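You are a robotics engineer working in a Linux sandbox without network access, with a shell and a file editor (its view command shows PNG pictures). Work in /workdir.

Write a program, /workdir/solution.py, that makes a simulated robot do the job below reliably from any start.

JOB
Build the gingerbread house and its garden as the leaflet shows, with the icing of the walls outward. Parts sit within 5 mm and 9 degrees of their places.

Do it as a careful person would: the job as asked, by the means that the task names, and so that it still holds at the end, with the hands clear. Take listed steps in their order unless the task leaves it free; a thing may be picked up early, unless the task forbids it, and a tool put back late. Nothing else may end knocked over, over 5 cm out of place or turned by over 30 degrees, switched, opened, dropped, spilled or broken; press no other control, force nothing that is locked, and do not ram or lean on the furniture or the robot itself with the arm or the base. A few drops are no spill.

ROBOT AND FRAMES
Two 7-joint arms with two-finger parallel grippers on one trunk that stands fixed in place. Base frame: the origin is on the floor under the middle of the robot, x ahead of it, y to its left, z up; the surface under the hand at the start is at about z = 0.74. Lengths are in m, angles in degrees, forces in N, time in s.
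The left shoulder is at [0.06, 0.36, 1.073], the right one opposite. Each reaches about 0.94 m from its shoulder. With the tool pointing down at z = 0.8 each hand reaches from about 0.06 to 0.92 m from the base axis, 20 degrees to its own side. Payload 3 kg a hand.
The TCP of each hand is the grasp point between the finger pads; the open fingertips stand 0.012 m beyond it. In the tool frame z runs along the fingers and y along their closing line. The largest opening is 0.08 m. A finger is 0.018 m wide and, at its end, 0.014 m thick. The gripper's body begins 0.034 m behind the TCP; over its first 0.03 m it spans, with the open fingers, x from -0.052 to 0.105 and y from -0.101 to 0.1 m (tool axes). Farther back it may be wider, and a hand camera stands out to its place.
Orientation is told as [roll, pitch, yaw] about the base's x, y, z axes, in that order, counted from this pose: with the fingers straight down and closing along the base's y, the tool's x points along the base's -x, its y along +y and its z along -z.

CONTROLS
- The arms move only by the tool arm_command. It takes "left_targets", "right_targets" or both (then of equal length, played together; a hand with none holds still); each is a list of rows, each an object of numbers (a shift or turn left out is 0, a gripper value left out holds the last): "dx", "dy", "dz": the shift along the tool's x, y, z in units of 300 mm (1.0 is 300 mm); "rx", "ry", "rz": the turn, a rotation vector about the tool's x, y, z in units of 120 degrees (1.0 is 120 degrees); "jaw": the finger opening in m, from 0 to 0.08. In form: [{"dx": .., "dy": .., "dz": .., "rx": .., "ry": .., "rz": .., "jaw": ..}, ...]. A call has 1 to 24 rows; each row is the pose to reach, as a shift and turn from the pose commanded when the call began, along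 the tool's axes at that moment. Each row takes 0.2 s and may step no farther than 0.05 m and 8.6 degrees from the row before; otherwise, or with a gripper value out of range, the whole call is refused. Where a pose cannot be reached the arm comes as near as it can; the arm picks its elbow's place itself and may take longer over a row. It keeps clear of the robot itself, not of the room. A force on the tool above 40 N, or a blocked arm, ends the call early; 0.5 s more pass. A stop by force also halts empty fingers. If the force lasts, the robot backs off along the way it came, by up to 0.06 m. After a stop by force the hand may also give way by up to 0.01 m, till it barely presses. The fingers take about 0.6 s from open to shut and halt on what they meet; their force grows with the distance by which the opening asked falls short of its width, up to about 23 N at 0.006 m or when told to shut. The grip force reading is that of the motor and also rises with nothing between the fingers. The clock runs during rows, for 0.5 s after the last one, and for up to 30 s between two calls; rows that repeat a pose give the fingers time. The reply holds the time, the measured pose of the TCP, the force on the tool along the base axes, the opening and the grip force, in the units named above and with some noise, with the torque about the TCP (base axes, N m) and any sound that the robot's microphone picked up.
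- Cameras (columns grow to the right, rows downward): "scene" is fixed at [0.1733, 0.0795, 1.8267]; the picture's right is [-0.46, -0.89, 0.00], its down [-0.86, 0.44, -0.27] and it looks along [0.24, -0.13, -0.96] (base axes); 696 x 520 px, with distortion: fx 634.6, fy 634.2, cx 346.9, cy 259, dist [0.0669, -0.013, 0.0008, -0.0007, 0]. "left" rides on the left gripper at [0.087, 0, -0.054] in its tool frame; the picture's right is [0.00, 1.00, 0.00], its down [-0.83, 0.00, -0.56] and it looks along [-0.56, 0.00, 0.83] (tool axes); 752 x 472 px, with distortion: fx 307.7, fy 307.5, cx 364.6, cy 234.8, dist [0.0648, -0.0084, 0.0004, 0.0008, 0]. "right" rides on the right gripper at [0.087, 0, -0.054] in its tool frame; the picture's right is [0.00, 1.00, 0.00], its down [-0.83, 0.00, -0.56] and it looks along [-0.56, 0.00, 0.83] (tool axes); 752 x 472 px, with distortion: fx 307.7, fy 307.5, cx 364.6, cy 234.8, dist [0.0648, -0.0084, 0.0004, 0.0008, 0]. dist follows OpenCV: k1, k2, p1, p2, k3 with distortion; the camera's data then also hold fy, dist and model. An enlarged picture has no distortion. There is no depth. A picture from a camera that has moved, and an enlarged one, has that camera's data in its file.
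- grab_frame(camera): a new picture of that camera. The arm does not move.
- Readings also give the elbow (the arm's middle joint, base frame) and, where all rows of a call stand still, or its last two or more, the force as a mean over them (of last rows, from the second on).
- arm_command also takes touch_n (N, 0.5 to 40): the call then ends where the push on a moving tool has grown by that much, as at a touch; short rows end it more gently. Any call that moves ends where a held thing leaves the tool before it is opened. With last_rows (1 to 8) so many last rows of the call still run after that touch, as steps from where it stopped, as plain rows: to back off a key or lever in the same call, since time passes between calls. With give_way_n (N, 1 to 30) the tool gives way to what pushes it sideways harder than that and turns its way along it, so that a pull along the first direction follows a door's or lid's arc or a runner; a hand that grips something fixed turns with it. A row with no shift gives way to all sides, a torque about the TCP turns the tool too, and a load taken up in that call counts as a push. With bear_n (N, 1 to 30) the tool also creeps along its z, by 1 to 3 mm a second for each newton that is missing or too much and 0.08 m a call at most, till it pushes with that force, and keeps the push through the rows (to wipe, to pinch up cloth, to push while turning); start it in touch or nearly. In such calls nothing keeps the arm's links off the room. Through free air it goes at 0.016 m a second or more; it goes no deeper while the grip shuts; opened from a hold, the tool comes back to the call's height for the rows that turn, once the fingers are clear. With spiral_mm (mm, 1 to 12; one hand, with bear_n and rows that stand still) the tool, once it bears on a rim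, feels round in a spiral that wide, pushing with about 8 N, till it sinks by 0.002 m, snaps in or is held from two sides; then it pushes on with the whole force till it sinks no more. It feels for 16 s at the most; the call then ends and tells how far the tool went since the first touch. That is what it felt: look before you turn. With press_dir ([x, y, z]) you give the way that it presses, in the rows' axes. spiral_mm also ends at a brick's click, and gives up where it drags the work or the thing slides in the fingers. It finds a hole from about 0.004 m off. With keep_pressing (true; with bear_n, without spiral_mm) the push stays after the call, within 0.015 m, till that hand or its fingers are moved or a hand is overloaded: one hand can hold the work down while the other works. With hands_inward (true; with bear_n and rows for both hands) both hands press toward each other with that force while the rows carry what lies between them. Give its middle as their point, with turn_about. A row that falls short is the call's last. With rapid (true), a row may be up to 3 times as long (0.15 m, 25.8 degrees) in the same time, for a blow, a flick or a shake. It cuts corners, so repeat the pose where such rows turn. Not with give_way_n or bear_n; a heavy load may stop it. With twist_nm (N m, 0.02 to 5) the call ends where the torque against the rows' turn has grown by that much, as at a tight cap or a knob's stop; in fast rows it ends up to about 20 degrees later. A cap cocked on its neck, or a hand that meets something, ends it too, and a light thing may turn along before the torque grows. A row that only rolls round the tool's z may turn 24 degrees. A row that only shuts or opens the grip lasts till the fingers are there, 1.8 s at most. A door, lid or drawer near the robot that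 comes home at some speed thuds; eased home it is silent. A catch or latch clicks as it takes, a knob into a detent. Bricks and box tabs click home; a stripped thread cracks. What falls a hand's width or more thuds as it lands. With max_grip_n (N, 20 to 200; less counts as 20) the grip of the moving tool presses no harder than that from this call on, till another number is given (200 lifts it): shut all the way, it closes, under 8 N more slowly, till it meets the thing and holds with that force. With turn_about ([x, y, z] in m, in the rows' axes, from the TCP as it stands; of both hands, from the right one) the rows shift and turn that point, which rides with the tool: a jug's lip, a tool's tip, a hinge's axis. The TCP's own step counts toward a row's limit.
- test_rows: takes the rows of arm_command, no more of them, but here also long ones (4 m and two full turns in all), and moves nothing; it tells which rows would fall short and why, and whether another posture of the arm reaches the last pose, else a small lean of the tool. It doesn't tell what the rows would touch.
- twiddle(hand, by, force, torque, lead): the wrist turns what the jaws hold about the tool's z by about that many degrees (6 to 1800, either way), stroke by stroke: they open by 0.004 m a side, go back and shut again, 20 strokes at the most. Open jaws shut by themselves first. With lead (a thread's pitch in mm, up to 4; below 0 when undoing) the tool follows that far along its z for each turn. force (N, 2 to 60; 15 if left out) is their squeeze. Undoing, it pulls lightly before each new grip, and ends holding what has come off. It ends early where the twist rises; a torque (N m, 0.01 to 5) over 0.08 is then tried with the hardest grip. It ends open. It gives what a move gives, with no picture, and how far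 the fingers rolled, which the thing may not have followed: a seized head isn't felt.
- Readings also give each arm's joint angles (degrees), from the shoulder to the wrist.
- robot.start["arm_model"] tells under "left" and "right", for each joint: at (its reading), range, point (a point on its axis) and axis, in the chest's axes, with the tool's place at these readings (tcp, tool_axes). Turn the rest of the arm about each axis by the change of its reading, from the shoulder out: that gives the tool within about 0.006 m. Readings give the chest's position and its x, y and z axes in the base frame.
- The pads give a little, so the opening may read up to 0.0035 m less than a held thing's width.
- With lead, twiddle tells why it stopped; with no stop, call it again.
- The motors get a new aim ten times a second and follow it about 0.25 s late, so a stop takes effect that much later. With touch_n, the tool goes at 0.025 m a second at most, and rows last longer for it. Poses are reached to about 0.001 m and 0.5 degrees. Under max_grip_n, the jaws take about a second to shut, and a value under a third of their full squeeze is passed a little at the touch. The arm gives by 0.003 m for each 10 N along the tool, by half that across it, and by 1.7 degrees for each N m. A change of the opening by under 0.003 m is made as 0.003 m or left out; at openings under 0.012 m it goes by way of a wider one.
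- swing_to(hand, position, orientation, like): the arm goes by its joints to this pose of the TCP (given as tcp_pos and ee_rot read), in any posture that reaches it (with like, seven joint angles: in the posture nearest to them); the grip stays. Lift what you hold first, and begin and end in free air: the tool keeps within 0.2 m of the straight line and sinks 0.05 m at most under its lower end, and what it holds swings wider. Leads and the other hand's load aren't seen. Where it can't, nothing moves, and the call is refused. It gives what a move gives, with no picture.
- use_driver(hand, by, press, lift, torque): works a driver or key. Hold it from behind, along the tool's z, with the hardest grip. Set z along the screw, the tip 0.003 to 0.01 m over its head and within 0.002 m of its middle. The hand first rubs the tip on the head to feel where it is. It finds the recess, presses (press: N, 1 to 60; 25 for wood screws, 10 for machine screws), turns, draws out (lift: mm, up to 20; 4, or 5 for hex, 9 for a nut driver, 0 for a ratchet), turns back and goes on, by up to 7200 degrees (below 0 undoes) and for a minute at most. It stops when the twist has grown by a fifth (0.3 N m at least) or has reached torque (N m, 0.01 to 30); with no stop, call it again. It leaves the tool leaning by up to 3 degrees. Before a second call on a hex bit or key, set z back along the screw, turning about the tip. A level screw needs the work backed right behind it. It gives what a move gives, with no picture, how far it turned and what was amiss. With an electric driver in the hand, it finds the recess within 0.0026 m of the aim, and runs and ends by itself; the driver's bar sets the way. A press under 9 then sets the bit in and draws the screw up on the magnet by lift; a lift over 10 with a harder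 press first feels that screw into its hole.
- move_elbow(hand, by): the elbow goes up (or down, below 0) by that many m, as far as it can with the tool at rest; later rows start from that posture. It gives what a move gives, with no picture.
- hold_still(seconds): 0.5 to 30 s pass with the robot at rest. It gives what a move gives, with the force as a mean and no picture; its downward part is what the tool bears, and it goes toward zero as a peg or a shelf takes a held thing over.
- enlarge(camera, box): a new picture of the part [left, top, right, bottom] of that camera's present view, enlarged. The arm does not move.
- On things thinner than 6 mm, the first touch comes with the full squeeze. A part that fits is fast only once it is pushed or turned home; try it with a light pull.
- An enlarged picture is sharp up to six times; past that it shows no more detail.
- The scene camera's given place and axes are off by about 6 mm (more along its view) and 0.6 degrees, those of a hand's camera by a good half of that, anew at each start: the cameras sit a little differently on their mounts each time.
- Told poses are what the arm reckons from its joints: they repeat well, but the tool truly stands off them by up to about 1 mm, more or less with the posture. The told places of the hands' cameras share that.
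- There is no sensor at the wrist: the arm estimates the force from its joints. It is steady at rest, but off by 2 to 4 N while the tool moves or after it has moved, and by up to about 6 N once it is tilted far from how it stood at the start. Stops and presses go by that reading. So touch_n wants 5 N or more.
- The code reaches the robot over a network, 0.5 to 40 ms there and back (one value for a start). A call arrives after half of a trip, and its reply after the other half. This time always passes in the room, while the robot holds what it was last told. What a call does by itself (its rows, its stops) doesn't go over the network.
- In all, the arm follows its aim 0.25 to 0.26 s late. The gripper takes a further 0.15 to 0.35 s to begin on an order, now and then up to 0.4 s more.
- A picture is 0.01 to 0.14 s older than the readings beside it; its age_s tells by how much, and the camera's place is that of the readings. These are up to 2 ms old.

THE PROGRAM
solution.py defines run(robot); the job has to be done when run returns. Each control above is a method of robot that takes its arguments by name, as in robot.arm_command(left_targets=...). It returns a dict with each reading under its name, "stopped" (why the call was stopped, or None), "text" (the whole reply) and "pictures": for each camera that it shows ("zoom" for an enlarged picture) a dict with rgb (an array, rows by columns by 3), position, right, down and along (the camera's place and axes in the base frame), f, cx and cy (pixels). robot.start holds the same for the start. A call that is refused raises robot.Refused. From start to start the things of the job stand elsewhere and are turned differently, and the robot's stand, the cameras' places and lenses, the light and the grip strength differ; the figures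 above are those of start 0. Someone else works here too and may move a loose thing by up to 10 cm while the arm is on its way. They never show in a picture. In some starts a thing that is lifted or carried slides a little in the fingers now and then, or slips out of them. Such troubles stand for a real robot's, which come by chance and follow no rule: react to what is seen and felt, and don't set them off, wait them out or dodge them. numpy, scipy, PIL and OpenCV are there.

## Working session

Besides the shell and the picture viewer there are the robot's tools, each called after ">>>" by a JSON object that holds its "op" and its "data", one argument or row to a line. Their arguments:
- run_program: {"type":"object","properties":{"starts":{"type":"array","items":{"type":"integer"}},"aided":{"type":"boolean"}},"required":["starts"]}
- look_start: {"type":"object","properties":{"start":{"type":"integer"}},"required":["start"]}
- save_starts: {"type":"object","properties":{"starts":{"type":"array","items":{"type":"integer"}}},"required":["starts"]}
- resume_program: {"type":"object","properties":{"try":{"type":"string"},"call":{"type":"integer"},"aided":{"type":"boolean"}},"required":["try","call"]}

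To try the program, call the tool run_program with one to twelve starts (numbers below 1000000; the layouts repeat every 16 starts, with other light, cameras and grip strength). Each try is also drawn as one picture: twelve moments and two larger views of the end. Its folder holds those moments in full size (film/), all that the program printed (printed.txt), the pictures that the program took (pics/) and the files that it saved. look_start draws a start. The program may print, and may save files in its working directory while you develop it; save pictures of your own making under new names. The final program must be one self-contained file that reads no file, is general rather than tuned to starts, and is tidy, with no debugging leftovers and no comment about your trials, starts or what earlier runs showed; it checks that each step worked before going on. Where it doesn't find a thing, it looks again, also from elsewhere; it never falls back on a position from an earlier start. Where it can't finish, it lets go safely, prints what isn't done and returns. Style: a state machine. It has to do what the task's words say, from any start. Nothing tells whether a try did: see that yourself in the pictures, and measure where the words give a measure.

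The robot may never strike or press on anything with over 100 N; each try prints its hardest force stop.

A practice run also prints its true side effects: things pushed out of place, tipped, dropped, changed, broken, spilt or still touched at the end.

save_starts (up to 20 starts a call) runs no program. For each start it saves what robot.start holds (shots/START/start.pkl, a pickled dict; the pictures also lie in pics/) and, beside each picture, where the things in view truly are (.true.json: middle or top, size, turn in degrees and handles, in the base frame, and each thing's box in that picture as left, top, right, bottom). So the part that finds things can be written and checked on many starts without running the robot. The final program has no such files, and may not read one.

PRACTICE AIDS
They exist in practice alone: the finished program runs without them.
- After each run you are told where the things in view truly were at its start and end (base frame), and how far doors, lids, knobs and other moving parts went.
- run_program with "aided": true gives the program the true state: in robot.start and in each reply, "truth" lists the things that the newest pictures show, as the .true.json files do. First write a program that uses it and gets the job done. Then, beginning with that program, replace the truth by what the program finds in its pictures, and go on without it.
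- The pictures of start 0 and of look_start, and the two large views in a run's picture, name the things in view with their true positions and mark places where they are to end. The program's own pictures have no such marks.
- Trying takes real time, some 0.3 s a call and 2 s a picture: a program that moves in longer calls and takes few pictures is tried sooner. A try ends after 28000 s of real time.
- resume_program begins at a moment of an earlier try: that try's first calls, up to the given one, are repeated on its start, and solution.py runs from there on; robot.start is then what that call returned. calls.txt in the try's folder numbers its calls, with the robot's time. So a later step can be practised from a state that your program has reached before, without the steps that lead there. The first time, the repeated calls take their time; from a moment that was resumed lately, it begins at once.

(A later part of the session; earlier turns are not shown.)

```bash
cd /workdir; sed -n 266,330p dev/src/65_world.py; cat dev/src/35_search.py
```

```text
        self.gather(views, count, middle, radius, distances, slants, worth)
        if len(views) < 2:
            raise Setback("a place cannot be looked at")
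        return views

    def study(self, part):
        """Close views of a part from different sides."""
        return self.views_of(part.marks, self.scene(part), 2, (210, 270), (15, 35, 50), part.shape.radius + 25)

    def examine(self, part, view, witness=None):
        """Two views, corrected by the base, that add most to what a given view tells about a part; and that view."""
        views, scene, point, told = [view] if view else [], self.scene(part) + self.leaflets, part.foot, {}

        def worth(camera):
            told.update({seen: seen.information(part, scene, point) for seen in views if seen not in told})
            known = np.diag([3.0, 3, 3, 6, 6, 6]) ** 2
            known = inverse(inverse(known) + sum(told.values()) + camera.information(part, scene, point))
            return -1.5 * np.log(np.diag(known) @ (1, 1, 0.4, 0.1, 0.1, 0.05 * (len(part.kind.spins) <= 2)))

        stations = ((300, 380, 460), (45, 57, 68)) if witness else ((230, 300), (20, 40, 58))
        self.gather(views, len(views) + 2, (part.centre + point) / 2, part.shape.radius + 45, *stations, worth, witness)
        for seen in views[bool(view):]:
            self.anchor(seen, point)
        return views[::-1]

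    def anchor(self, view, point):
        """Corrects the view's pose by the base as it shows round a point, and returns the correction."""
        found = fit(self.base, [view], self.scene(self.base), (1, 1, 0.7, 0.03, 0.03, 0.15), (3, 2, 1.5), frame(point))
        correction = self.base.pose @ inverse(found.pose)
        view.pose = correction @ view.pose
        return correction

    def follow(self, slab, views, least=1):
        """Follows a slab that was pushed a little, by more than least.  Returns whether the views show it there."""
        found = fit(slab, views, self.scene(slab), (5, 5, 0.7, 0.03, 0.03, 1.5), (10, 5, 2.5, 1.5))
        change, quality = offset(slab.pose, found.pose), found.quality if len(views) > 1 else found.last
        if quality > 0.4 and max(norm(change[:2]) / 2, abs(change[5]) / 0.8) > least:
            self.shift(slab, slab.pose @ frame((*change[:2], 0), rz=change[5]))
        return quality > 0.4

    def judge(self, part, views):
        """The fit of a part that should be built in."""
        scene = self.scene(part)
        if part.pegged:
            return fit_either(part, views, scene, (0.5, 0.5, 1, 1.5, 1.5, 3), (0.7, 0.7, 4, 6, 6, 10), 0.05, part.mouth)
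        return fit_either(Body(part.shape, slid(part.kind, part.pose, views, scene)), views, scene,
                          (0.7, 0.7, 1, 0.8, 0.8, 1.2), (3, 3, 4, 5, 5, 6), 0.2 if part.shape.radius < 20 else 0.08)

    def in_place(self, pose, step, strict):
        """Whether a part at the pose has done the step; strictly, with a margin for the errors of the eye."""
        place = self.base.pose @ step.goal
        shift, turn = difference(step.kind.shape, pose, place)
        head = norm(pose[:3, 3] - place[:3, 3]) if step.kind is LOLLY else 0
        return ((shift < 3.8 and turn < 6 and head < 4.8 if strict else shift < 5 and turn < 9)
                and (len(step.kind.spins) > 1 or pose[:3, 1] @ place[:3, 1] > 0))


class Strategy:
    """Decides by which arm and grip a part is moved, and where it is laid down in between if one grip will not do."""

    def __init__(self, world):
        self.world = world

    def goal(self, step):


def ground(points, slabs, table):
    """The height of the table, or of the slab on it, under each point."""
    height = np.full(points.shape[:-1], table)
    for body in slabs:
        local = moved(inverse(body.pose), points)
        height[(np.abs(local[..., :2]) < body.shape.pieces[0][:, :2].max(0)).all(-1)] = body.pose[2, 3]
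    return height


class Search:
    """Looks for a loose thing in views of a scene, by where some of its colours agree in all of the views."""

    TURNS = twist(np.c_[np.zeros((8000, 3)), Rotation.random(8000, 0).as_rotvec(degrees=True)])

    def __init__(self, kind, colours, views, scene, floor):
        self.shape, self.views, self.scene, self.floor = kind.shape, views, scene, floor
        self.random, self.mark = np.random.default_rng(0), colours[0]
        self.marked = self.shape.core[self.shape.core_colour == self.mark]
        self.maps = {colour: [self.unexplained(view, colour) for view in views] for colour in colours}
        self.anchor = frame(-self.marked.mean(0))
        rests = [frame(rz=yaw) @ rest for rest in kind.rests for yaw in range(0, 360, 10)]
        self.rests = np.array(rests) @ inverse(self.anchor)
        self.rests[:, :2, 3] = 0
        self.halo = self.round_plate() if self.mark == GINGER else None

    def round_plate(self):
        """Points a little outside the edge of a plate, in its plane."""
        low, high = self.marked.min(0), self.marked.max(0)
        thin = np.argmin(high - low) == np.arange(3)
        points = np.where(thin, (low + high) / 2, self.random.uniform(low - 12, high + 12, (2000, 3)))
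        gaps = np.min([(points @ planes[:, :3].T + planes[:, 3]).max(1) for planes in self.shape.planes], 0)
        return thinned(points[(gaps > 5) & (gaps < 8)], 12)

    def unexplained(self, view, colour):
        """The view's map of a colour with stripes and icing closed, and with 0 where known things may have that colour."""
        colour = RED if colour == STRIPED else colour
        image = view.map(colour)
        if self.mark == STRIPED or colour == GINGER:
            width = int(view.focus[0] / (45 if colour == GINGER else 30)) | 1
            image = cv2.morphologyEx(image, cv2.MORPH_CLOSE, cv2.getStructuringElement(cv2.MORPH_ELLIPSE, (width, width)))
        if colour == GINGER:
            image = np.where(ndimage.binary_fill_holes(image > 0), np.maximum(image, view.map(RED | YELLOW | WHITE)), image)
        return image * ~view.cover(self.scene, colour | GINGER * (colour in (RED, GREEN)))

    def seeds(self, area, count):
        """Points in the area, a pair of corners, where something of the thing's colour seems to be."""
        step, size = 4.0, norm(self.marked - self.marked.mean(0)).max()
        xs, ys, zs = (np.arange(low, high, step) for low, high in zip(*area))
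        points = np.stack(np.meshgrid(zs, ys, xs, indexing="ij")[::-1], -1)
        votes = sum(np.maximum(view.sample(image, points.reshape(-1, len(xs), 3))[0], -0.5)
                    for view, image in zip(self.views, self.maps[self.mark])).reshape(points.shape[:3])
        votes = ndimage.gaussian_filter(np.maximum(votes - 0.8, 0) * (points[..., 2] > self.floor(points[0])),
                                        min(size / 3, 9) / step)
        seeds = []
        while len(seeds) < count and votes.max() > 0.03:
            seeds.append(points.reshape(-1, 3)[np.argmax(votes)])
            votes[norm(points - seeds[-1]) < min(1.3 * size, 30)] = 0
        return seeds

    def agreement(self, poses, weights):
        """For each pose of the thing's middle: how well it would lie within its colours, and above the ground."""
        def seen(colour, points, worths):
            return sum(weight * np.interp(view.sample(image, points)[0], (-1, 0, 1), worths)
                       for view, image, weight in zip(self.views, self.maps[colour], weights) if weight) / weights.sum()

        total, flat = 0.0, poses.reshape(-1, 4, 4) @ self.anchor
        for colour in self.maps:
            points = moved(flat, self.shape.core[self.shape.core_colour == colour])
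            sunk = ramp(self.floor(points) - points[..., 2], 0, 8)
            total += (seen(colour, points, (-1.7, 0.55, 1)) - 2.5 * sunk).mean(1) / len(self.maps)
        if self.halo is not None:
            total += seen(GINGER, moved(flat, self.halo), (0.1, 0, -0.6)).mean(1)
        return total.reshape(poses.shape[:-2])

    def distinct(self, poses, count, turn):
        """The numbers of the first of the poses that differ from each other."""
        kept = []
        for k, pose in enumerate(poses):
            gaps = (norm(np.divide(difference(self.shape, pose, poses[j]), (12, turn))) for j in kept)
            if len(kept) < count and all(gap > 1 for gap in gaps):
                kept.append(k)
        return kept

    def climb(self, poses, weights, resting):
        """From some of the best of these poses, climbs to better agreement; a resting thing only slides and spins."""
        poses = poses[np.argsort(-self.agreement(poses, weights))[:100]]
        poses = poses[self.distinct(poses @ self.anchor, 4 if resting or self.shape.radius < 20 else 20, 30)]
        upright = np.abs(poses[:, 2, :3])
        spreads = np.r_[np.ptp(self.marked, axis=0) / 9 + 2, 11, 11, 11] * np.where(resting, np.c_[1 - upright, upright], 1)
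        for _ in range(12):
            steps = self.random.normal(size=(len(poses), 90, 6)) * spreads[:, None]
            best = np.argsort(-self.agreement(poses[:, None] @ twist(steps.reshape(-1, 6)).reshape(-1, 90, 4, 4), weights))
            steps = np.take_along_axis(steps, best[:, :12, None], 1)
            poses, spreads = poses @ twist(steps.mean(1)), 0.4 * spreads + 0.6 * np.sqrt((steps ** 2).mean(1))
        return zip(self.agreement(poses, weights) + 0.08 * resting, poses @ self.anchor)

    def guesses(self, seed):
        """Some different poses near the seed that agree well with the views, each after its score."""
        weights = np.array([view.sees(seed + box((-5, 5), (-5, 5), (3,)), self.scene, 8).mean() for view in self.views])
        if np.count_nonzero(weights) < 2:
            return []
        spots = self.random.choice(self.marked, len(self.TURNS)) - self.marked.mean(0)
        return [*self.climb(frame(seed) @ self.TURNS @ twist(np.c_[-0.7 * spots, 0 * spots]), weights, False),
                *self.climb(frame((*seed[:2], self.floor(seed[None])[0])) @ self.rests, weights, True)]

    def fits(self, seeds):
        """The fits of the shape near the seeds that reach into nothing else, the best first."""
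        guesses = sorted((guess for seed in seeds for guess in self.guesses(seed)), key=lambda guess: -guess[0])
        guesses = [guess for guess in guesses if guess[0] > max(0, guesses[0][0] - 0.5)]
        fits = [(guesses[k][0], fit(Body(self.shape, guesses[k][1]), self.views, self.scene, reaches=(6, 4, 2.5, 1.5)))
                for k in self.distinct([pose for _, pose in guesses], 14, 18)]
        return [found for _, found in sorted(fits, key=lambda pair: -pair[1].quality - 0.5 * pair[0])
                if sunk_share(self.scene, moved(found.pose, self.shape.core)) < 0.25]
```

```bash
cd /workdir; cat dev/src/10_geometry.py; cat dev/src/40_parts.py; cat dev/t90.py dev/t91.py
```

```text
"""Builds the gingerbread house and its garden.

The job is a state machine (class Job): survey the table, then for each part of the leaflet
find it, plan a grip, pick it, carry it, seat it and verify it.  Things are found by fitting
their shapes to the pictures of the hand cameras, which are calibrated on the holes of the base.

Lengths are in mm and angles in degrees; a pose is a 4x4 matrix in the robot's base frame.
"""
import itertools
from collections import namedtuple
from enum import Enum
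from functools import cache, cached_property, partial

import cv2
import numpy as np
from scipy import ndimage
from scipy.optimize import least_squares
from scipy.spatial import ConvexHull
from scipy.spatial.transform import Rotation


# ------------------------------------------------------------------------------------- geometry

def frame(place=(0, 0, 0), rx=0.0, ry=0.0, rz=0.0):
    """The pose at a place, turned about x, y and z in that order."""
    pose = np.eye(4)
    pose[:3, :3] = Rotation.from_euler("xyz", [rx, ry, rz], degrees=True).as_matrix()
    pose[:3, 3] = place
    return pose


def twist(vector):
    """The pose (or poses) of a shift and a rotation vector."""
    vector = np.asarray(vector, float)
    pose = np.zeros(vector.shape[:-1] + (4, 4))
    pose[..., :3, :3] = Rotation.from_rotvec(vector[..., 3:], degrees=True).as_matrix()
    pose[..., :3, 3] = vector[..., :3]
    pose[..., 3, 3] = 1
    return pose


def offset(origin, pose):
    """The shift and the rotation vector that lead from origin to pose, in the axes of origin."""
    step = inverse(origin) @ pose
    return np.r_[step[:3, 3], Rotation.from_matrix(step[:3, :3]).as_rotvec(degrees=True)]


def inverse(pose):
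    return np.linalg.inv(pose)


def moved(pose, points):
    """The points, given in the frame of a pose (or of several), in the frame outside it."""
    points = np.asarray(points, float)
    if pose.ndim == 2:
        return points @ pose[:3, :3].T + pose[:3, 3]
    return points @ pose[:, :3, :3].transpose(0, 2, 1) + pose[:, None, :3, 3]


def shifted(pose, shift):
    pose = pose.copy()
    pose[..., :3, 3] += shift
    return pose


def raised(pose, height):
    return shifted(pose, (0, 0, height))


def norm(vectors):
    return np.linalg.norm(vectors, axis=-1)


def unit(vectors):
    return vectors / (norm(vectors)[..., None] + 1e-12)


def angle(a, b):
    return np.degrees(np.arccos(np.clip((unit(np.asarray(a, float)) * unit(np.asarray(b, float))).sum(-1), -1, 1)))


def heading(vector):
    return np.degrees(np.arctan2(vector[1], vector[0]))


def ramp(value, zero, one):
    return np.clip((value - zero) / (one - zero), 0, 1)


UP = np.array([0.0, 0.0, 1.0])
DOWN = frame(ry=180)
HALF_TURN = frame(rz=180)


# ---------------------------------------------------------------------------------------- parts

Hold = namedtuple("Hold", "tool width cost")
Kind = namedtuple("Kind", "name shape holds spins depth drops rests layings", defaults=(None,))
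Step = namedtuple("Step", "kind goal entry_turn aside", defaults=(0, 0))


def distance_to(bodies, points):
    """How far the points stay from the bodies, at the least; below zero where they reach into them."""
    return min((moved(inverse(body.pose), points) @ planes[:, :3].T + planes[:, 3]).max(1).min()
               for body in bodies for planes in body.shape.planes)


def sunk_share(bodies, points):
    """The share of the points that lie well inside the bodies."""
    return np.any([(moved(inverse(body.pose), points) @ planes[:, :3].T + planes[:, 3]).max(1) < -2
                   for body in bodies for planes in body.shape.planes], 0).mean()


def hand_bodies(tool, opening):
    return [Body(PALM, tool)] + [Body(FINGER, tool @ side @ frame((0, opening / 2, 0))) for side in (np.eye(4), HALF_TURN)]


def holds(shape, width, places, tilts=(0,), plane=np.eye(4), contact=None):
    """Poses of the tool in the part's frame, closing along the y of the plane.

    Places are (x, z, cost) in that plane.  With a line of contact, a hold costs more the less of it the pads cover.
    """
    found = []
    for (x, z, cost), tilt, side in itertools.product(places, tilts, (np.eye(4), HALF_TURN)):
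        tool = plane @ frame((x, 0, z), ry=tilt) @ DOWN @ side
        covered = 12.0
        if contact is not None:
            line = moved(inverse(tool) @ plane, np.linspace(*contact, 21))
            covered = ((np.abs(line[:, 0]) < 8.5) & (np.abs(line[:, 2] - 2.5) < 9)).mean() * norm(line[0] - line[-1])
        palm, *fingers = hand_bodies(tool, width + 5)
        if covered > 3.5 and distance_to([palm], shape.skin) > 5 and distance_to(fingers, shape.skin) > 1:
            found.append(Hold(tool, width, cost + 2.5 * ramp(covered, 10, 3)))
    return found


def both_ways(shape, width, places, tilts, plane, contact=None):
    """Like holds, and the same mirrored in x."""
    return [hold for sign in (1, -1) for hold in holds(
        shape, width, [(sign * x, z, cost) for x, z, cost in places], [sign * tilt for tilt in tilts], plane, contact)]


@cache
def chance_holds(shape):
    """Holds between parallel faces, drawn at random, for a part that lies so that none of its own holds will do."""
    random, count, found = np.random.default_rng(0), 24000 // len(shape.spins), []
    faces = np.vstack([hull.points[hull.simplices] for hull in shape.hulls])
    areas = norm(np.cross(faces[:, 1] - faces[:, 0], faces[:, 2] - faces[:, 0]))
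    index = random.choice(len(faces), count, p=areas / areas.sum())
    points = np.einsum("sc,sck->sk", random.dirichlet((1, 1, 1), count), faces[index])
    normals = np.vstack([hull.equations[:, :3] for hull in shape.hulls])[index]
    enter, leave = np.swapaxes([crossing(planes, points, normals) for planes in shape.planes], 0, 1)
    near, far = np.where(enter < leave, enter, 0).min(0), np.where(enter < leave, leave, 0).max(0)
    planes, middles = np.vstack(shape.planes), points + normals * (near + far)[:, None] / 2
    ends = points + normals * np.array([near, far])[..., None]
    sides = planes[np.abs(ends @ planes[:, :3].T + planes[:, 3]).argmin(-1), :3]
    parallel = (np.abs((sides * normals).sum(-1)) > 0.92).all(0)
    for middle, closing, width in zip(middles[parallel], normals[parallel], (far - near)[parallel]):
        tool, across = np.eye(4), unit(np.cross(closing, random.normal(size=3)))
        tool[:3, :3], on_pad = np.c_[across, closing, np.cross(across, closing)], random.uniform((-6, 0, -2), (6, 0, 9.5))
        tool[:3, 3] = middle - tool[:3, :3] @ on_pad
        x, y, z = moved(inverse(tool), shape.skin).T
        if 6.5 < width < 72 and z.min() > -29 and not (np.abs(y[(np.abs(x) < 10) & (z < 15)]) > width / 2 + 1.2).any():
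            lever = norm(np.cross(shape.core.mean(0) - middle, closing))
            found.append(Hold(tool, width, 1 + lever / 20 + 2 * ramp(on_pad[2], 6.5, 9.5) + ramp(abs(on_pad[0]), 3, 6)))
    return found


def resting(shape, pose):
    """The pose, raised or lowered so that the shape touches the ground."""
    return raised(pose, -moved(pose, shape.corners)[:, 2].min())


def gumdrop_kind(name, shape):
    """A gumdrop that is laid down aslant falls on its foot, or else on its side."""
    across = partial(holds, shape, 17.5, contact=((0, 0, 1), (0, 0, 16)))
    grips = (across([(x, z, x / 8) for x in (0, 4) for z in (15, 18, 21)], (0,))
             + across([(x, z, x / 20) for x in (0, 4, 7) for z in (15, 18, 21)], (20, 30, 36, 42, 48))
             + across([(7.5, z, 0.3) for z in (9, 12, 15)], (42, 48, 55, 62, 70, 90, 135))
             + across([(9.5, 14, 0.8)], (55, 62, 70))
             + across([(0, 2, 0.5), (4, 2, 1)], (135, 155, 180))
             + holds(shape, 20, [(x, 6, 1) for x in (0, 4)], plane=frame((0, 0, 10), rx=90)))
    return Kind(name, shape, grips, shape.spins, 6, ((0.8, 0), (2, 0.3), (3.5, 1.5)),
                *([resting(shape, frame(ry=tilt)) for tilt in tilts] for tilts in ((0, 91.8, 180), (0, 24, 91.8, 130))))


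ONE_WAY = np.eye(4)[None]
ACROSS = frame(rz=90)
SLOT_DROPS = ((1.5, 0), (5, 0.3), (8, 0.8))
RETURN_DROPS = ((0.8, 0), (4, 1), (8, 2))
LOOSE_DROPS = RETURN_DROPS + ((14, 4), (22, 6))
LYING_PLATE = (frame((0, 0, 4), rx=90), frame((0, 0, 4), rx=-90))


def plate_kind(name, shape, heights, foot, tilts=(0,), spins=ONE_WAY, depth=14, drops=SLOT_DROPS):
    """A plate is held by its faces at one of the heights; if it has fallen over, by its foot's width and height."""
    grips = holds(shape, 8, [(0, z, 0.4 * rank) for rank, z in enumerate(heights)], tilts)
    grips += both_ways(shape, foot[0], [(9.5, foot[1], 0), (11, foot[1], 1.5)], (90,), ACROSS)
    return Kind(name, shape, grips, spins, depth, drops, LYING_PLATE)


FRONT_GABLE = plate_kind("front gable", GABLE, (70, 76), (60, -11.5), (0, 15, -15))
BACK_GABLE = FRONT_GABLE._replace(name="back gable")
SIDE_WALL = plate_kind("side wall", WALL, (44, 48, 52), (48, -11.5))
TREE_FOOT = plate_kind("lower tree half", LOWER_TREE, (38, 42, 48), (28, -11.5), (0, 15, -15), LOWER_TREE.spins)
TREE_TOP = plate_kind("upper tree half", UPPER_TREE, (62, 65, 68, 71, 74), (62, 1), (0, 15, -15), UPPER_TREE.spins, 33,
                      ((5, 0), (9, 0.2), (13, 0.4), (17, 0.8), (21, 1.5)))
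FENCE_PANEL = plate_kind("fence", FENCE, (18, 22, 26, 29, 32), (44, -11.5), (0, 15, -15, 30, -30, 45, -45))
ROOF_PANEL = Kind("roof panel", ROOF,
                  holds(ROOF, 20, [(0, 22, 0)]) + holds(ROOF, 20, [(0, 22, 1)], plane=ACROSS)
                  + holds(ROOF, 20, [(0, 24, 1.2)], (18, -18, 35, -35)),
                  ROOF.spins, 0, ((2.0, 0),), (frame(),), [resting(ROOF, frame(rx=tilt)) for tilt in (0, 25, 50, 70)])
SUGAR_STICK = Kind("sugar stick", STICK,
                   holds(STICK, 14, [(x, z, cost + abs(z) / 25) for x, cost in ((6, 0), (7.5, 0.6), (9, 2))
                                     for z in (0, -20, 20, -40, 40)], (90,))
                   + holds(STICK, 14, [(9.5, z, 1.5 + abs(z) / 25) for z in (0, -20, 20, -40, 40)], (62, 118)),
                   STICK.spins, 0, ((2.5, 0), (4.5, 0.4), (6.5, 1.5)), (frame((0, 0, 7), ry=90),))
CANDY_CANE = Kind("candy cane", CANE,
                  holds(CANE, 9.8, [(4, 48, 0), (8, 54, 0.1), (12, 55, 0.3), (17, 54, 0.5), (12, 60, 0.9)],
                        (0, 15, -15, 30, -30))
                  + both_ways(CANE, 33.8, [(0, 47, 0.5)], (10, 20, 30), frame((12, 0, 0), rz=90))
                  + both_ways(CANE, 33.8, [(8.5, 44, 2), (11.5, 45, 3)], (45, 90), frame((12, 0, 0), rz=90))
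                  + both_ways(CANE, 9.8, [(8.7, z, 2.5) for z in (-6, 10, 24)], (90,), ACROSS),
                  ONE_WAY, 14, SLOT_DROPS, (frame((0, 0, 4.9), rx=90), frame((0, 0, 4.9), rx=-90)))
LOLLY = Kind("lollipop", LOLLIPOP,
             holds(LOLLIPOP, 10, [(0, 3, 0), (4, 4, 0.3), (-4, 4, 0.3)], (0, 20, -20, 35, -35, 50, -50, 65, -65, 80, -80))
             + both_ways(LOLLIPOP, 29.3, [(0, 0, 0), (9, 0, 0), (11.7, 1, 0), (11.7, 2.5, 0)], (40, 50, 60, 90), ACROSS,
                         ((-5, 0, 0), (5, 0, 0)))
             + [hold for turn, aside in ((25, 0), (45, 1), (60, 5)) for sign in (1, -1)
                for hold in both_ways(LOLLIPOP, 29.3, [(9, aside, 0.5 + aside / 4)], (90,),
                                      frame(ry=sign * turn) @ ACROSS)],
             LOLLIPOP.spins, 14, ((0, 0), (4, 1), (8, 2)), (frame((0, 0, 5), rx=90), frame((0, 0, 15), ry=77.2)))
RED_DROP = gumdrop_kind("red gumdrop", RED_GUMDROP)
GREEN_DROP = gumdrop_kind("green gumdrop", GREEN_GUMDROP)

# The steps of the leaflet, in the base's frame: x to the right as seen from the garden, y to the back.
# The icing of a plate is on its -y face.  A side wall comes down askew, since it only just fits between the gables.
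# A roof panel is let go a little nearer to the ridge, from where it slides against the lips of the gables.
STEPS = [Step(FRONT_GABLE, frame((0, -16, 0))), Step(BACK_GABLE, frame((0, 76, 0), rz=180)),
         Step(SIDE_WALL, frame((42, 30, 0), rz=90), 28), Step(SIDE_WALL, frame((-42, 30, 0), rz=-90), 28),
         Step(ROOF_PANEL, frame((-30.7, 30, 75.1), ry=-35), aside=2.2),
         Step(ROOF_PANEL, frame((30.7, 30, 75.1), ry=35), aside=-2.2),
         Step(SUGAR_STICK, frame((0, 30, 102), rx=90)),
         Step(TREE_FOOT, frame((108, 44, 0))), Step(TREE_FOOT, frame((-108, 44, 0))),
         Step(TREE_TOP, frame((108, 44, 0), rz=90)), Step(TREE_TOP, frame((-108, 44, 0), rz=90)),
         Step(LOLLY, frame((-116, -38, 44.3))),
         Step(CANDY_CANE, frame((-62, -52, 0), rz=180)), Step(CANDY_CANE, frame((62, -52, 0))),
         Step(RED_DROP, frame((-21, -52, -6))), Step(GREEN_DROP, frame((21, -52, -6))),
         Step(GREEN_DROP, frame((-21, -90, -6))), Step(RED_DROP, frame((21, -90, -6))),
         Step(FENCE_PANEL, frame((98, -90, 0))), Step(FENCE_PANEL, frame((-98, -90, 0)))]
PEGGED = (CANDY_CANE, LOLLY)
HOUSE = (0, 30, 0)

# Where the kit keeps its parts, in the frames of the rack and of the board.  Parts with no place lie loose.
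RACK_PARTS = [(FRONT_GABLE, frame((42, 55, 0))), (BACK_GABLE, frame((-42, 110, 0))),
              (TREE_TOP, frame((70, 110, -14))), (TREE_TOP, frame((-70, 55, -14)))]
RACK_PARTS += [(kind, frame((x, y, 0))) for kind, y in ((SIDE_WALL, 0), (TREE_FOOT, -55), (FENCE_PANEL, -110))
               for x in (53, -53)]
BOARD_PARTS = [(CANDY_CANE, frame((-80, -65.5, 0), ry=3)), (CANDY_CANE, frame((56, -65.5, 0), ry=3)),
               (ROOF_PANEL, None), (ROOF_PANEL, None), (SUGAR_STICK, None), (LOLLY, frame((0, -65.5, 44.8))),
               (RED_DROP, None), (RED_DROP, None), (GREEN_DROP, None), (GREEN_DROP, None)]


class Part(Body):
    """A part of the kit: where it is believed to be, the slab that it stands in and the step that it has done.

    While it is lost, its trace is where something of its colour was last seen.
    """

    def __init__(self, kind, slab, pose):
        super().__init__(kind.shape, pose)
        self.kind, self.slab, self.step, self.trace, self.detours = kind, slab, None, None, 0

    @property
    def marks(self):
        return moved(self.pose, self.shape.core)

    @property
    def foot(self):
        """The end of the part that goes into a hole; else its middle."""
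        return moved(self.pose, (0, 0, self.shape.corners[:, 2].min())) if self.kind.depth else self.centre

    @property
    def mouth(self):
        """The part's axes, at the height of the top of the slab that it stands in."""
        return shifted(self.pose, self.pose[:3, 2] * (self.slab.pose[2, 3] - self.pose[2, 3]))

    @property
    def pegged(self):
        return any(self.kind is kind for kind in PEGGED)

    def bears(self, other):
        """Whether another part rests on this one in the finished house."""
        load = TREE_TOP if self.kind is TREE_FOOT else ROOF_PANEL if self.shape in (GABLE, WALL) else None
        return other.kind is load and norm((other.centre - self.centre)[:2]) < 64

    def tipped(self, share):
        """The part's pose on the ground at the origin, when it has fallen by a share of the way to its nearest rest."""
        ups = (np.array(self.kind.rests)[:, None] @ self.kind.spins)[..., 2, :3].reshape(-1, 3) @ self.pose[:3, :3].T
        turn = Rotation.align_vectors([UP], [UP + share * (ups[np.argmax(ups[:, 2])] - UP)])[0].as_rotvec(degrees=True)
        return resting(self.kind.shape, twist(np.r_[0, 0, 0, turn]) @ shifted(self.pose, -self.marks.mean(0)))

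    def layings(self):
        """The poses in which the part may be laid down: those of its kind, then ones from which it falls to rest."""
        return [*(self.kind.layings or self.kind.rests), *map(self.tipped, (0.65, 0.35, 0))]


def slid(kind, pose, views, scene):
    """The pose; of the sugar stick, one slid along its length if that fits several views clearly better."""
    if kind is not SUGAR_STICK or len(views) < 2:
        return pose
    fits = {shift: fit(Body(STICK, pose @ frame((0, 0, shift))), views, scene, (2, 2, 3, 2, 2, 1), (5, 3, 1.5))
            for shift in range(-56, 57, 8)}
    best = max(fits.values(), key=lambda found: found.quality)
    return best.pose if best.quality > max(fits[0].quality + 0.06, 0.4) else pose


def swivelled(pose, views, scene):
    """The lollipop's pose, turned about its head to where the views show the streak of its stick."""
    poses = pose @ twist(np.outer(range(0, 360, 2), (0, 0, 0, 0, 1, 0)))
    scores = sum(view.streaks(moved(poses, np.outer(range(-18, -56, -2), UP)), scene) for view in views)
    return poses[np.argmax(ndimage.gaussian_filter1d(scores, 1.5, mode="wrap"))]


def refine(kind, pose, views, scene, floor, again=True):
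    """The best fit of a loose part near a pose; where the part could rest flat on the ground, that is preferred."""
    shape, free = kind.shape, fit(Body(kind.shape, pose), views, scene)
    turn, sink, doubt = (181, 15, 0.2) if shape.radius < 20 else (25, 7, 0.05)
    centre, rests, scores = moved(free.pose, shape.centre), [], [(free.quality - doubt, free)]
    options = [frame(rz=yaw) @ rest for rest in kind.rests for yaw in range(0, 360, 5)]
    for rest in sorted(options, key=lambda option: difference(shape, option, free.pose)[1]):
        if difference(shape, rest, free.pose)[1] < turn and all(difference(shape, rest, old)[1] > 40 for old in rests):
            rests.append(rest)
    for rest, level in itertools.product(rests, np.unique(floor(centre + box((-4, 4), (-4, 4), (0,))))):
        middle = moved(rest, shape.centre)
        if abs(level + middle[2] - centre[2]) < sink:
            rest = shifted(rest, np.r_[centre[:2] - middle[:2], level])
            found = fit(Body(shape, rest), views, scene, (5, 5, 0.6, 0.3, 0.3, 25), (5, 3.5, 2, 1.5),
                        frame(moved(rest, shape.centre)))
            scores.append((found.quality - 0.1 * (rest[2, 2] < -0.9), found))
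    best = max(scores, key=lambda pair: pair[0])[1]
    if again and difference(shape, best.pose, free.pose)[0] > 2.5:
        return refine(kind, best.pose, views, scene, floor, False)
    return best
from off import *
import json,resource,sol,cProfile,pstats
st=pickle.load(open('/workdir/shots/12/start.pkl','rb'))
class R: start=st
def mem(): return round(resource.getrusage(0).ru_maxrss/1e3)
print('import',mem())
def make():
    j=Job(R()); w=j.world; j.surveyed=True
    w.base.pose=frame((615,-10,760),rz=-85); w.rack.pose=frame((577,279,758),rz=-91); w.board.pose=frame((594.5,-316,758),rz=-90)
    w.leaflets=[Body(LEAFLET,frame((760,0,740),rz=-90))]
    for s in STEPS[:11]:
        p=Part(s.kind,w.base,w.base.pose@s.goal); p.step=s; w.parts.append(p)
    for k,h in RACK_PARTS[-2:]: w.parts.append(Part(k,w.rack,w.rack.pose@h))
    for k,h in BOARD_PARTS[:2]: w.parts.append(Part(k,w.board,w.board.pose@h))
    for k,xy in ((RED_DROP,(500,-330,758)),(RED_DROP,(500,-400,758)),(GREEN_DROP,(700,-160,740)),(GREEN_DROP,(570,-480,740))): w.parts.append(Part(k,None,frame(xy)))
    lol=Part(LOLLY,None,w.base.pose@frame((-100,-2,0),rz=-25)@LOLLY.rests[0]@frame(ry=180)); w.parts.append(lol)
    vs=[]
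    for n in (604,608):
        p=json.load(open(f'/workdir/runs/053_start140/pics/{n}_zoom.json')); p['rgb']=cv2.imread(f'/workdir/runs/053_start140/pics/{n}_zoom.png')[...,::-1]
        v=View(p,campose(p),[],1); f=fit(w.base,[v],w.scene(w.base),(5,5,3,.1,.1,1),(8,5,3,2)); v.pose=w.base.pose@inverse(f.pose)@v.pose; vs.append(v)
    f=w.fit_part(lol,vs); lol.pose=f.pose; P=inverse(w.base.pose)@f.pose; print(f.quality,P[:3,3],P[:3,2])
    j.step,j.part,j.needed=STEPS[11],lol,lol
    return j
if __name__=='__main__':
    j=make(); print('made',mem()); t=time.process_time()
    pr=cProfile.Profile(); s=pr.runcall(j.plan); print(s,round(time.process_time()-t),'s',mem(),'MB', j.route and (j.route.cost,j.route.pick.cost,j.route.relay is not None,j.route.target.step is not None))
    pstats.Stats(pr).sort_stats('cumtime').print_stats(16)
import t90
from off import *
import sol
_sw=sol.swivelled; S=[]
def sw(pose,views,scene):
    poses = pose @ twist(np.outer(range(0, 360, 2), (0, 0, 0, 0, 1, 0)))
    sc=[view.streaks(moved(poses, np.outer(range(-18, -56, -2), UP)), scene) for view in views]
    r=_sw(pose,views,scene); S.append((views,scene,r)); B=inverse(frame(rz=-85))
    hd=np.array([heading((B@p)[:3,2]) for p in poses]); o=np.argsort(hd)[::6]
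    print('pose',py(pose),'->',round(heading((B@r)[:3,2]))); print(hd[o].round().astype(int)); [print((100*s[o]).round().astype(int)) for s in sc]; return r
sol.swivelled=sw
j=t90.make(); vs,sc,r=S[-1]
grid([draw(v,[Body(LOLLIPOP,r)]+sc,[Body(LOLLIPOP,r)]+sc) for v in vs],2)
```

```bash
cd /workdir; cat dev/src/30_vision.py
```

```text
# --------------------------------------------------------------------------------------- vision

def likeness(rgb, white=None):
    """How much each pixel looks like each of the seven colours, from 0 to 1.

    Unless it is told how bright white is, white is judged against the rest of its row.
    """
    hue, sat, val = np.moveaxis(cv2.cvtColor(rgb / np.float32(255), cv2.COLOR_RGB2HSV), -1, 0)
    dull = 0.33 if white else np.clip(0.75 * sat.max(-1, keepdims=True), 0.33, 0.45)
    white = white or np.maximum(rgb.min(-1).max(-1, keepdims=True), 110)
    hue = (hue + 60) % 360 - 60
    lit = ramp(val, 0.04, 0.1)
    pale = rgb.min(-1) / white
    past_red = ramp(hue - np.minimum(5 + 14 * val, 12), -2.5, 2.5)
    past_ginger = ramp(hue - 15 * sat - 12 * val, 7.5, 13)
    past_wood = ramp(hue + 30 * sat, 56, 62) * ramp(hue + 15 * sat, 42, 47)
    past_yellow = ramp(hue, 65, 85)
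    return np.stack([past_red * (1 - past_ginger) * ramp(sat, 0.3, 0.5) * lit,
                     past_ginger * (1 - past_wood) * ramp(sat, 0.2, 0.32) * ramp(val, 0.08, 0.2),
                     (1 - past_red) * ramp(hue, -25, -15) * ramp(sat, 0.22, 0.42) * ramp(val, 0.08, 0.18),
                     past_yellow * ramp(hue, 185, 165) * ramp(sat, 0.15, 0.3) * lit,
                     past_wood * (1 - past_yellow) * ramp(sat, 0.25, 0.4) * ramp(val, 0.09, 0.17),
                     ramp(pale, 0.42, 0.68) * ramp(sat, dull, dull - 0.13),
                     ramp(pale, 0.62, 0.36)], -1).astype(np.float32)


def channels(colour):
    """The seven flags of a colour, or of each of several."""
    return (np.asarray(colour)[..., None] >> np.arange(7) & 1).astype(np.float32)


def in_glare(body, colour, behind):
    """The colours, with that of wood added to ginger on a body that faces the light, unless wood lies behind."""
    faces_up = abs(body.pose[2, np.argmin(np.ptp(body.shape.corners, axis=0))]) > 0.6
    return colour | WOOD * (faces_up & (colour == GINGER) & (behind != WOOD))


def cast(origin, rays, bodies):
    """For each ray: how far it gets, which of the bodies it meets (-1 for none) and the colour there."""
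    reach, which, colour = np.full(len(rays), np.inf), np.full(len(rays), -1), np.zeros(len(rays), int)
    for index, body in enumerate(bodies):
        near = np.flatnonzero(norm(np.cross(rays, body.centre - origin)) < body.shape.radius)
        if not near.size:
            continue
        start, ways = moved(inverse(body.pose), origin), rays[near] @ body.pose[:3, :3]
        for planes, paint in zip(body.shape.planes, body.shape.colours):
            enter, leave = crossing(planes, start, ways)
            hit = (enter < leave) & (enter > 10) & (enter < reach[near])
            reach[near[hit]], which[near[hit]], colour[near[hit]] = enter[hit], index, paint
    return reach, which, colour


def crossing(planes, starts, ways):
    """Where lines enter and leave a convex piece."""
    slope = ways @ planes[:, :3].T + 1e-9
    reach = -(starts @ planes[:, :3].T + planes[:, 3]) / slope
    return np.where(slope < 0, reach, -np.inf).max(-1), np.where(slope > 0, reach, np.inf).min(-1)


Edges = namedtuple("Edges", "point seen normal pixel expected")


class Camera:
    """A camera at a pose, with the lens told in one of its pictures and the hands that may stand in its view."""

    def __init__(self, picture, pose, hands):
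        self.pose, self.hands = pose, hands
        self.focus = np.array([picture["f"], picture.get("fy", picture["f"])])
        self.middle = np.array([picture["cx"], picture["cy"]]) - 0.5
        self.lens = np.array(picture.get("dist", np.zeros(5)))[:4]
        self.size = np.array(picture["rgb"].shape[1::-1])

    @property
    def origin(self):
        return self.pose[:3, 3]

    def project(self, points):
        """The pixels of points, and whether they lie in the picture."""
        local = moved(inverse(self.pose), points).astype(np.float32)
        depth = np.maximum(local[..., 2], 1)
        x, y = np.clip(local[..., 0] / depth, -1.6, 1.6), np.clip(local[..., 1] / depth, -1.6, 1.6)
        k1, k2, p1, p2 = self.lens.astype(np.float32)
        rr = x * x + y * y
        swell = 1 + rr * (k1 + k2 * rr)
        u = (x * swell + 2 * p1 * x * y + p2 * (rr + 2 * x * x)) * self.focus[0] + self.middle[0]
        v = (y * swell + 2 * p2 * x * y + p1 * (rr + 2 * y * y)) * self.focus[1] + self.middle[1]
        inside = (u > 0) & (v > 0) & (u < self.size[0] - 1) & (v < self.size[1] - 1) & (local[..., 2] > 10)
        return np.stack([u, v], -1).astype(np.float32), inside

    def sees(self, points, scene, margin=2.0):
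        """Whether each point lies in the picture with nothing before it."""
        reach = cast(self.origin, unit(points - self.origin), scene + self.hands)[0]
        return self.project(points)[1] & (reach > norm(points - self.origin) - margin)

    def outline(self, body, scene):
        """The samples of the body's rim that stand out against what lies behind them."""
        rim, turn = body.shape.rim, body.pose[:3, :3]
        facing = np.einsum("sfk,sk->sf", rim.faces, moved(inverse(body.pose), self.origin) - rim.point) > 0
        index = np.flatnonzero(facing[:, 0] != facing[:, 1])
        points, tangents = moved(body.pose, rim.point[index]), rim.tangent[index] @ turn.T
        normals = unit(np.cross(tangents, points - self.origin))
        normals *= np.sign((normals * (rim.outward[index] @ turn.T)).sum(1))[:, None]
        depth = norm(points - self.origin)
        aside = np.maximum(0.8, 1.5 * depth / self.focus[0])[:, None] * normals
        reach, which, behind = (values.reshape(2, -1) for values in cast(
            self.origin, unit(np.vstack([points - aside, points + aside]) - self.origin), [body] + scene + self.hands))
        colour = rim.colour[index] & ~behind[1]
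        good = ((which[0] == 0) & (reach[1] > depth - 4) & (colour > 0) & self.project(points)[1]
                & (np.abs((tangents * unit(points - self.origin)).sum(1)) < 0.94))
        weight, colour = np.where(colour == rim.colour[index], 1, 0.5), in_glare(body, colour, behind[1])
        return index[good], points[good], tangents[good], normals[good], colour[good], weight[good]

    def information(self, body, scene, point):
        """What a picture would tell about the body's shift and turn at a point, as the inverse of a covariance."""
        index, points, _, normals, _, weight = self.outline(body, scene)
        slopes = np.c_[normals, np.radians(np.cross(points - point, normals))]
        return slopes.T * weight @ slopes * min(0.3, 20 / max(len(index), 1)) / 0.5 ** 2


class View(Camera):
    """A camera with its picture."""

    def __init__(self, picture, pose, hands, gain):
        super().__init__(picture, pose, hands)
        self.rgb = cv2.GaussianBlur(picture["rgb"].astype(np.float32), (0, 0), 0.6) * np.float32(gain)
        self.maps = {}

    def sample(self, image, points):
        """The image at a two-dimensional array of points, and whether each lies in it."""
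        pixels, inside = self.project(points)
        return cv2.remap(image, pixels, None, cv2.INTER_LINEAR), inside

    def tint(self, points):
        """The colour cast at points that should be white."""
        rgb, inside = self.sample(self.rgb, points[None])
        white = np.median(rgb[inside], 0)
        return white / white.mean()

    def cover(self, bodies, colour=-1):
        """The pixels that the bodies, or their pieces of one colour, take up."""
        mask = np.zeros(self.rgb.shape[:2], np.uint8)
        for body in bodies:
            for corners in itertools.compress(body.shape.pieces, body.shape.colours & colour):
                pixels, inside = self.project(moved(body.pose, np.linspace(corners, corners.mean(0), 3).reshape(-1, 3)))
                if inside.any():
                    cv2.fillConvexPoly(mask, cv2.convexHull(np.int32(pixels + 0.5)), 1)
        return cv2.dilate(mask, np.ones((5, 5))) > 0

    def map(self, colour):
        """A picture of 1 where the colour is, -1 where it is not and 0 where the robot hides the view."""
        if colour not in self.maps:
            ours = np.minimum(likeness(self.rgb, 200.0) @ channels(colour), 1)
            self.maps[colour] = np.float32((2 * ours - 1) * ~self.cover(self.hands))
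        return self.maps[colour]

    def edges(self, body, scene, reach):
        """Looks across the body's outline, as far as reach, for the steps where its colour ends."""
        index, points, tangents, normals, colour, weight = self.outline(body, scene)
        if len(index) < 4:
            return None
        pixel = np.median(norm(points - self.origin)) / self.focus[0]
        step = max(0.7 * pixel, reach / 12)
        across = np.arange(-int(reach / step) - 6, int(reach / step) + 7) * step
        rgb, inside = self.sample(self.rgb, points[:, None] + across[:, None] * normals[:, None])
        ours = np.minimum((likeness(rgb) * channels(colour)[:, None]).sum(-1), 1)
        ours = ndimage.grey_closing(ours, size=(1, int(3 / step) | 1))
        drop = ndimage.correlate1d(ours, np.array([1, 1, 1, 0, -1, -1, -1]) / 3)[:, 5:-5]
        rows = np.arange(len(index))[:, None]
        best = np.argmax(drop * (1 - 0.35 * (across[5:-5] / (reach + step)) ** 2), 1)[:, None]
        window = rgb[rows, best + np.arange(11)]
        change = unit(window[:, 1:4].mean(1) - window[:, 7:10].mean(1))
        slope = np.einsum("stk,sk->st", window[:, :-2] - window[:, 2:], change)
        peak = 2 + np.argmax(slope[:, 2:7], 1)[:, None]
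        before, at, after = slope[rows, peak + (-1, 0, 1)].T
        fine = np.clip(0.5 * (before - after) / np.minimum(before - 2 * at + after, -1e-3), -1, 1)
        shift = across[(best + peak + 1)[:, 0]] + fine * step
        found = (drop[rows, best][:, 0] > 0.3) & inside[rows, best + 5][:, 0]
        seen = (points + shift[:, None] * normals)[found]
        return Edges(body.shape.rim.point[index[found]], seen, unit(np.cross(tangents[found], seen - self.origin)),
                     pixel, weight.sum())

    def fill(self, body, scene):
        """The share of the body's visible area that has its colour, and the share of the body that is visible.

        In glare, yellow looks like wood too; so does ginger, which is allowed for unless wood lies behind.
        """
        points = moved(body.pose, body.shape.core)
        rays = unit(points - self.origin)
        _, which, colour = cast(self.origin, rays, [body] + scene + self.hands)
        trays = [other for other in scene if other.shape.colours[0] == WOOD]
        colour |= WOOD * ((colour == YELLOW) | (colour == GINGER) & (cast(self.origin, rays, trays)[1] < 0))
        rgb, inside = self.sample(self.rgb, points[None])
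        shown = inside[0] & (which == 0)
        ours = np.minimum((likeness(rgb, 170.0)[0] * channels(colour)).sum(-1), 1)
        return ours[shown].sum() / max(shown.sum(), 1), shown.mean()

    def streaks(self, lines, scene):
        """For each row of points: how much it runs along something white and thin that stands out a little."""
        pixels = self.focus[0] / norm(lines.mean((0, 1)) - self.origin)
        disc = cv2.getStructuringElement(cv2.MORPH_ELLIPSE, (int(7 * pixels) | 1,) * 2)
        grey = np.log(self.rgb.mean(-1) + 20)
        fine = cv2.morphologyEx(grey, cv2.MORPH_CLOSE, disc) - cv2.morphologyEx(grey, cv2.MORPH_OPEN, disc)
        strength = np.sqrt(np.clip(self.sample(cv2.blur(fine, (int(2 * pixels) | 1,) * 2), lines)[0], 0, 0.2))
        shown = self.sees(lines.reshape(-1, 3), scene).reshape(strength.shape)
        return (strength * shown * (2 + self.sample(self.map(WHITE), lines)[0])).mean(1)

    def icing(self, wall, scene):
        """Evidence that the -y face of a wall is the iced one; below zero where it is seen to be plain."""
        points = moved(wall.pose, WALL_FACE)
        squarely = ramp(angle(self.origin - wall.centre, -wall.pose[:3, 1]), 78, 60)
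        blue = self.sample(self.rgb, points[None])[0][0, self.sees(points, scene), 2]
        return squarely * (blue.size and ((blue > 1.8 * np.median(blue) + 6).sum() - 0.025 * blue.size))


Fit = namedtuple("Fit", "pose quality last support covariance")
FREE = (10, 10, 10, 20, 20, 20)
SLIDING = (10, 10, 0.01, 0.02, 0.02, 5)


def fit(body, views, scene, spread=FREE, reaches=(5, 3, 2, 1.5), axes=None):
    """Moves the body's outline onto the edges in the views.

    spread is how far it may shift along and turn about the given axes (else its own).  The result's quality,
    from 0 to 1, tells how well all views agree with it, and last the same for the last view alone.
    """
    axes = shifted(body.pose, body.centre - body.pose[:3, 3]) if axes is None else axes
    start, count = inverse(axes) @ body.pose, len(views)
    prior = np.r_[spread, np.repeat([0.7] * (count - 1) + [0.15], 3)] ** -2.0
    state, information = np.zeros(6 + 3 * count), np.diag(prior)

    def as_seen(k):
        return Body(body.shape, axes @ shifted(twist(state[:6]), state[6 + 3 * k:9 + 3 * k]) @ start)

    def misses(k, edges):
        points = moved(as_seen(k).pose, edges.point)
        return points, ((points - edges.seen) * edges.normal).sum(1)

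    found = {}
    for reach in reaches:
        found = {k: edges for k, view in enumerate(views) if (edges := view.edges(as_seen(k), scene, reach))}
        for tolerance in np.array([0.6, 0.35, 0.2, 0.2]) * reach:
            information, pull = np.diag(prior), -prior * state
            for k, edges in found.items():
                points, miss = misses(k, edges)
                normals = edges.normal @ axes[:3, :3]
                slopes = np.zeros((len(miss), len(state)))
                slopes[:, :3] = slopes[:, 6 + 3 * k:9 + 3 * k] = normals
                slopes[:, 3:6] = np.radians(np.cross(moved(inverse(axes), points) - state[:3], normals))
                weight = 1 / (1 + (miss / max(tolerance, 0.6 * edges.pixel)) ** 2) ** 1.5
                weight *= min(1, 60 / edges.expected) / (0.15 + 0.4 * edges.pixel) ** 2
                information += slopes.T * weight @ slopes
                pull -= slopes.T * weight @ miss
            state += np.linalg.solve(information, pull)
    scores = np.zeros((count, 3))
    for k, edges in found.items():
        support = ramp(np.abs(misses(k, edges)[1]) / (0.3 + 0.7 * edges.pixel), 2, 1).sum()
        fill, shown = views[k].fill(as_seen(k), scene)
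        scores[k] = *np.multiply((min(support / edges.expected, 1), support), ramp(fill, 0.1, 0.75)), shown
    quality = scores[:, 0] @ scores[:, 2] / max(scores[:, 2].sum(), 0.25)
    return Fit(axes @ twist(state[:6]) @ start, quality, scores[-1, 0], scores[:, 1].sum(), inverse(information)[:6, :6])


def fit_either(body, views, scene, tight, loose, margin, axes=None):
    """The fit within the tight spread, unless one within the loose spread is better by the margin."""
    near = fit(body, views, scene, tight, (2.5, 1.5), axes)
    far = fit(body, views, scene, loose, (8, 5, 3, 2, 1.5), axes)
    return far if far.quality > near.quality + margin else near


def plan_view(views, colour, xs, ys, z):
    """What the views show of a colour on a level, as an array over (y, x) from -1 to 1; 0 where none sees it."""
    points = np.stack(np.broadcast_arrays(xs[None, :], ys[:, None], z), -1)
    values = np.array([view.sample(view.map(colour), points)[0] for view in views])
    return np.float32(values.sum(0) / np.maximum((values != 0).sum(0), 1))


def match_template(views, colour, z, template, area, step, yaws, count=1):
    """The best places and turns, as (score, pose), of a template on a level: a function of x and y to weights."""
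    xs, ys = np.arange(*area[0], step), np.arange(*area[1], step)
    top = plan_view(views, colour, xs, ys, z)
    x, y = np.meshgrid(*[np.arange(-int(230 / step), int(230 / step) + 1) * step] * 2)
    best, turn = np.full(top.shape, -1, np.float32), np.zeros(top.shape)
    for yaw in yaws:
        cos, sin = np.cos(np.radians(yaw)), np.sin(np.radians(yaw))
        weights = np.float32(template(cos * x + sin * y, cos * y - sin * x))
        score = cv2.filter2D(top, -1, weights / np.abs(weights).sum(), borderType=cv2.BORDER_CONSTANT)
        turn[score > best] = yaw
        best = np.maximum(best, score)
    peaks = []
    for _ in range(count):
        row, column = np.unravel_index(np.argmax(best), best.shape)
        peaks.append((best[row, column], frame((xs[column], ys[row], z), rz=turn[row, column])))
        best[np.hypot(xs - xs[column], ys[:, None] - ys[row]) < 200] = -1
    return peaks


def slab_template(shape):
    """Weights for the top of a slab: for its face, against a band round it and against its holes."""
    def weights(x, y):
        beyond = np.maximum(np.abs(x) - shape.corners[:, 0].max(), np.abs(y) - shape.corners[:, 1].max())
        result = np.select([beyond < -20, beyond < 0, beyond < 16], [0.25, 1.0, -1.0])
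        for hole in shape.holes:
            (x0, y0, _), (x1, y1, _) = hole.min(0), hole.max(0)
            result[(x > x0) & (x < x1) & (y > y0) & (y < y1)] = -4
        return result
    return weights


def leaflet_template(x, y):
    """Weights for the foot of a leaflet that leans toward +y."""
    return np.select([(np.abs(x) < 205) & (y > 0) & (y < 30), (np.abs(x) < 228) & (y > -22) & (y < 8)], [1.0, -1.0])


def calibrate(shots, base):
    """The errors of the cameras' mounts, the offsets of the arms and the pose of the base.

    Each shot is (arm number, pose of the camera as told, fit of the base in its picture).
    """
    jitter = np.diag([0.35, 0.35, 0.35, 0.06, 0.06, 0.06]) ** 2
    whiten = [np.linalg.cholesky(np.linalg.inv(2 * found.covariance + jitter)).T for _, _, found in shots]
    spread = np.array([4, 4, 5, 0.6, 0.6, 0.6] * 2 + [1.0] * 6 + [50, 50, 1.0, 20])

    def unpack(x):
        return twist(x[:12].reshape(2, 6)), x[12:18].reshape(2, 3), base @ frame(x[18:21], rz=x[21])

    def errors(x):
        mounts, shifts, pose = unpack(x)
        misses = [weight @ offset(found.pose, told @ inverse(shifted(told @ mounts[arm], shifts[arm])) @ pose)
                  for (arm, told, found), weight in zip(shots, whiten)]
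        return np.concatenate(misses + [x / spread])

    return unpack(least_squares(errors, np.zeros(22), loss="soft_l1", f_scale=2.0).x)
```

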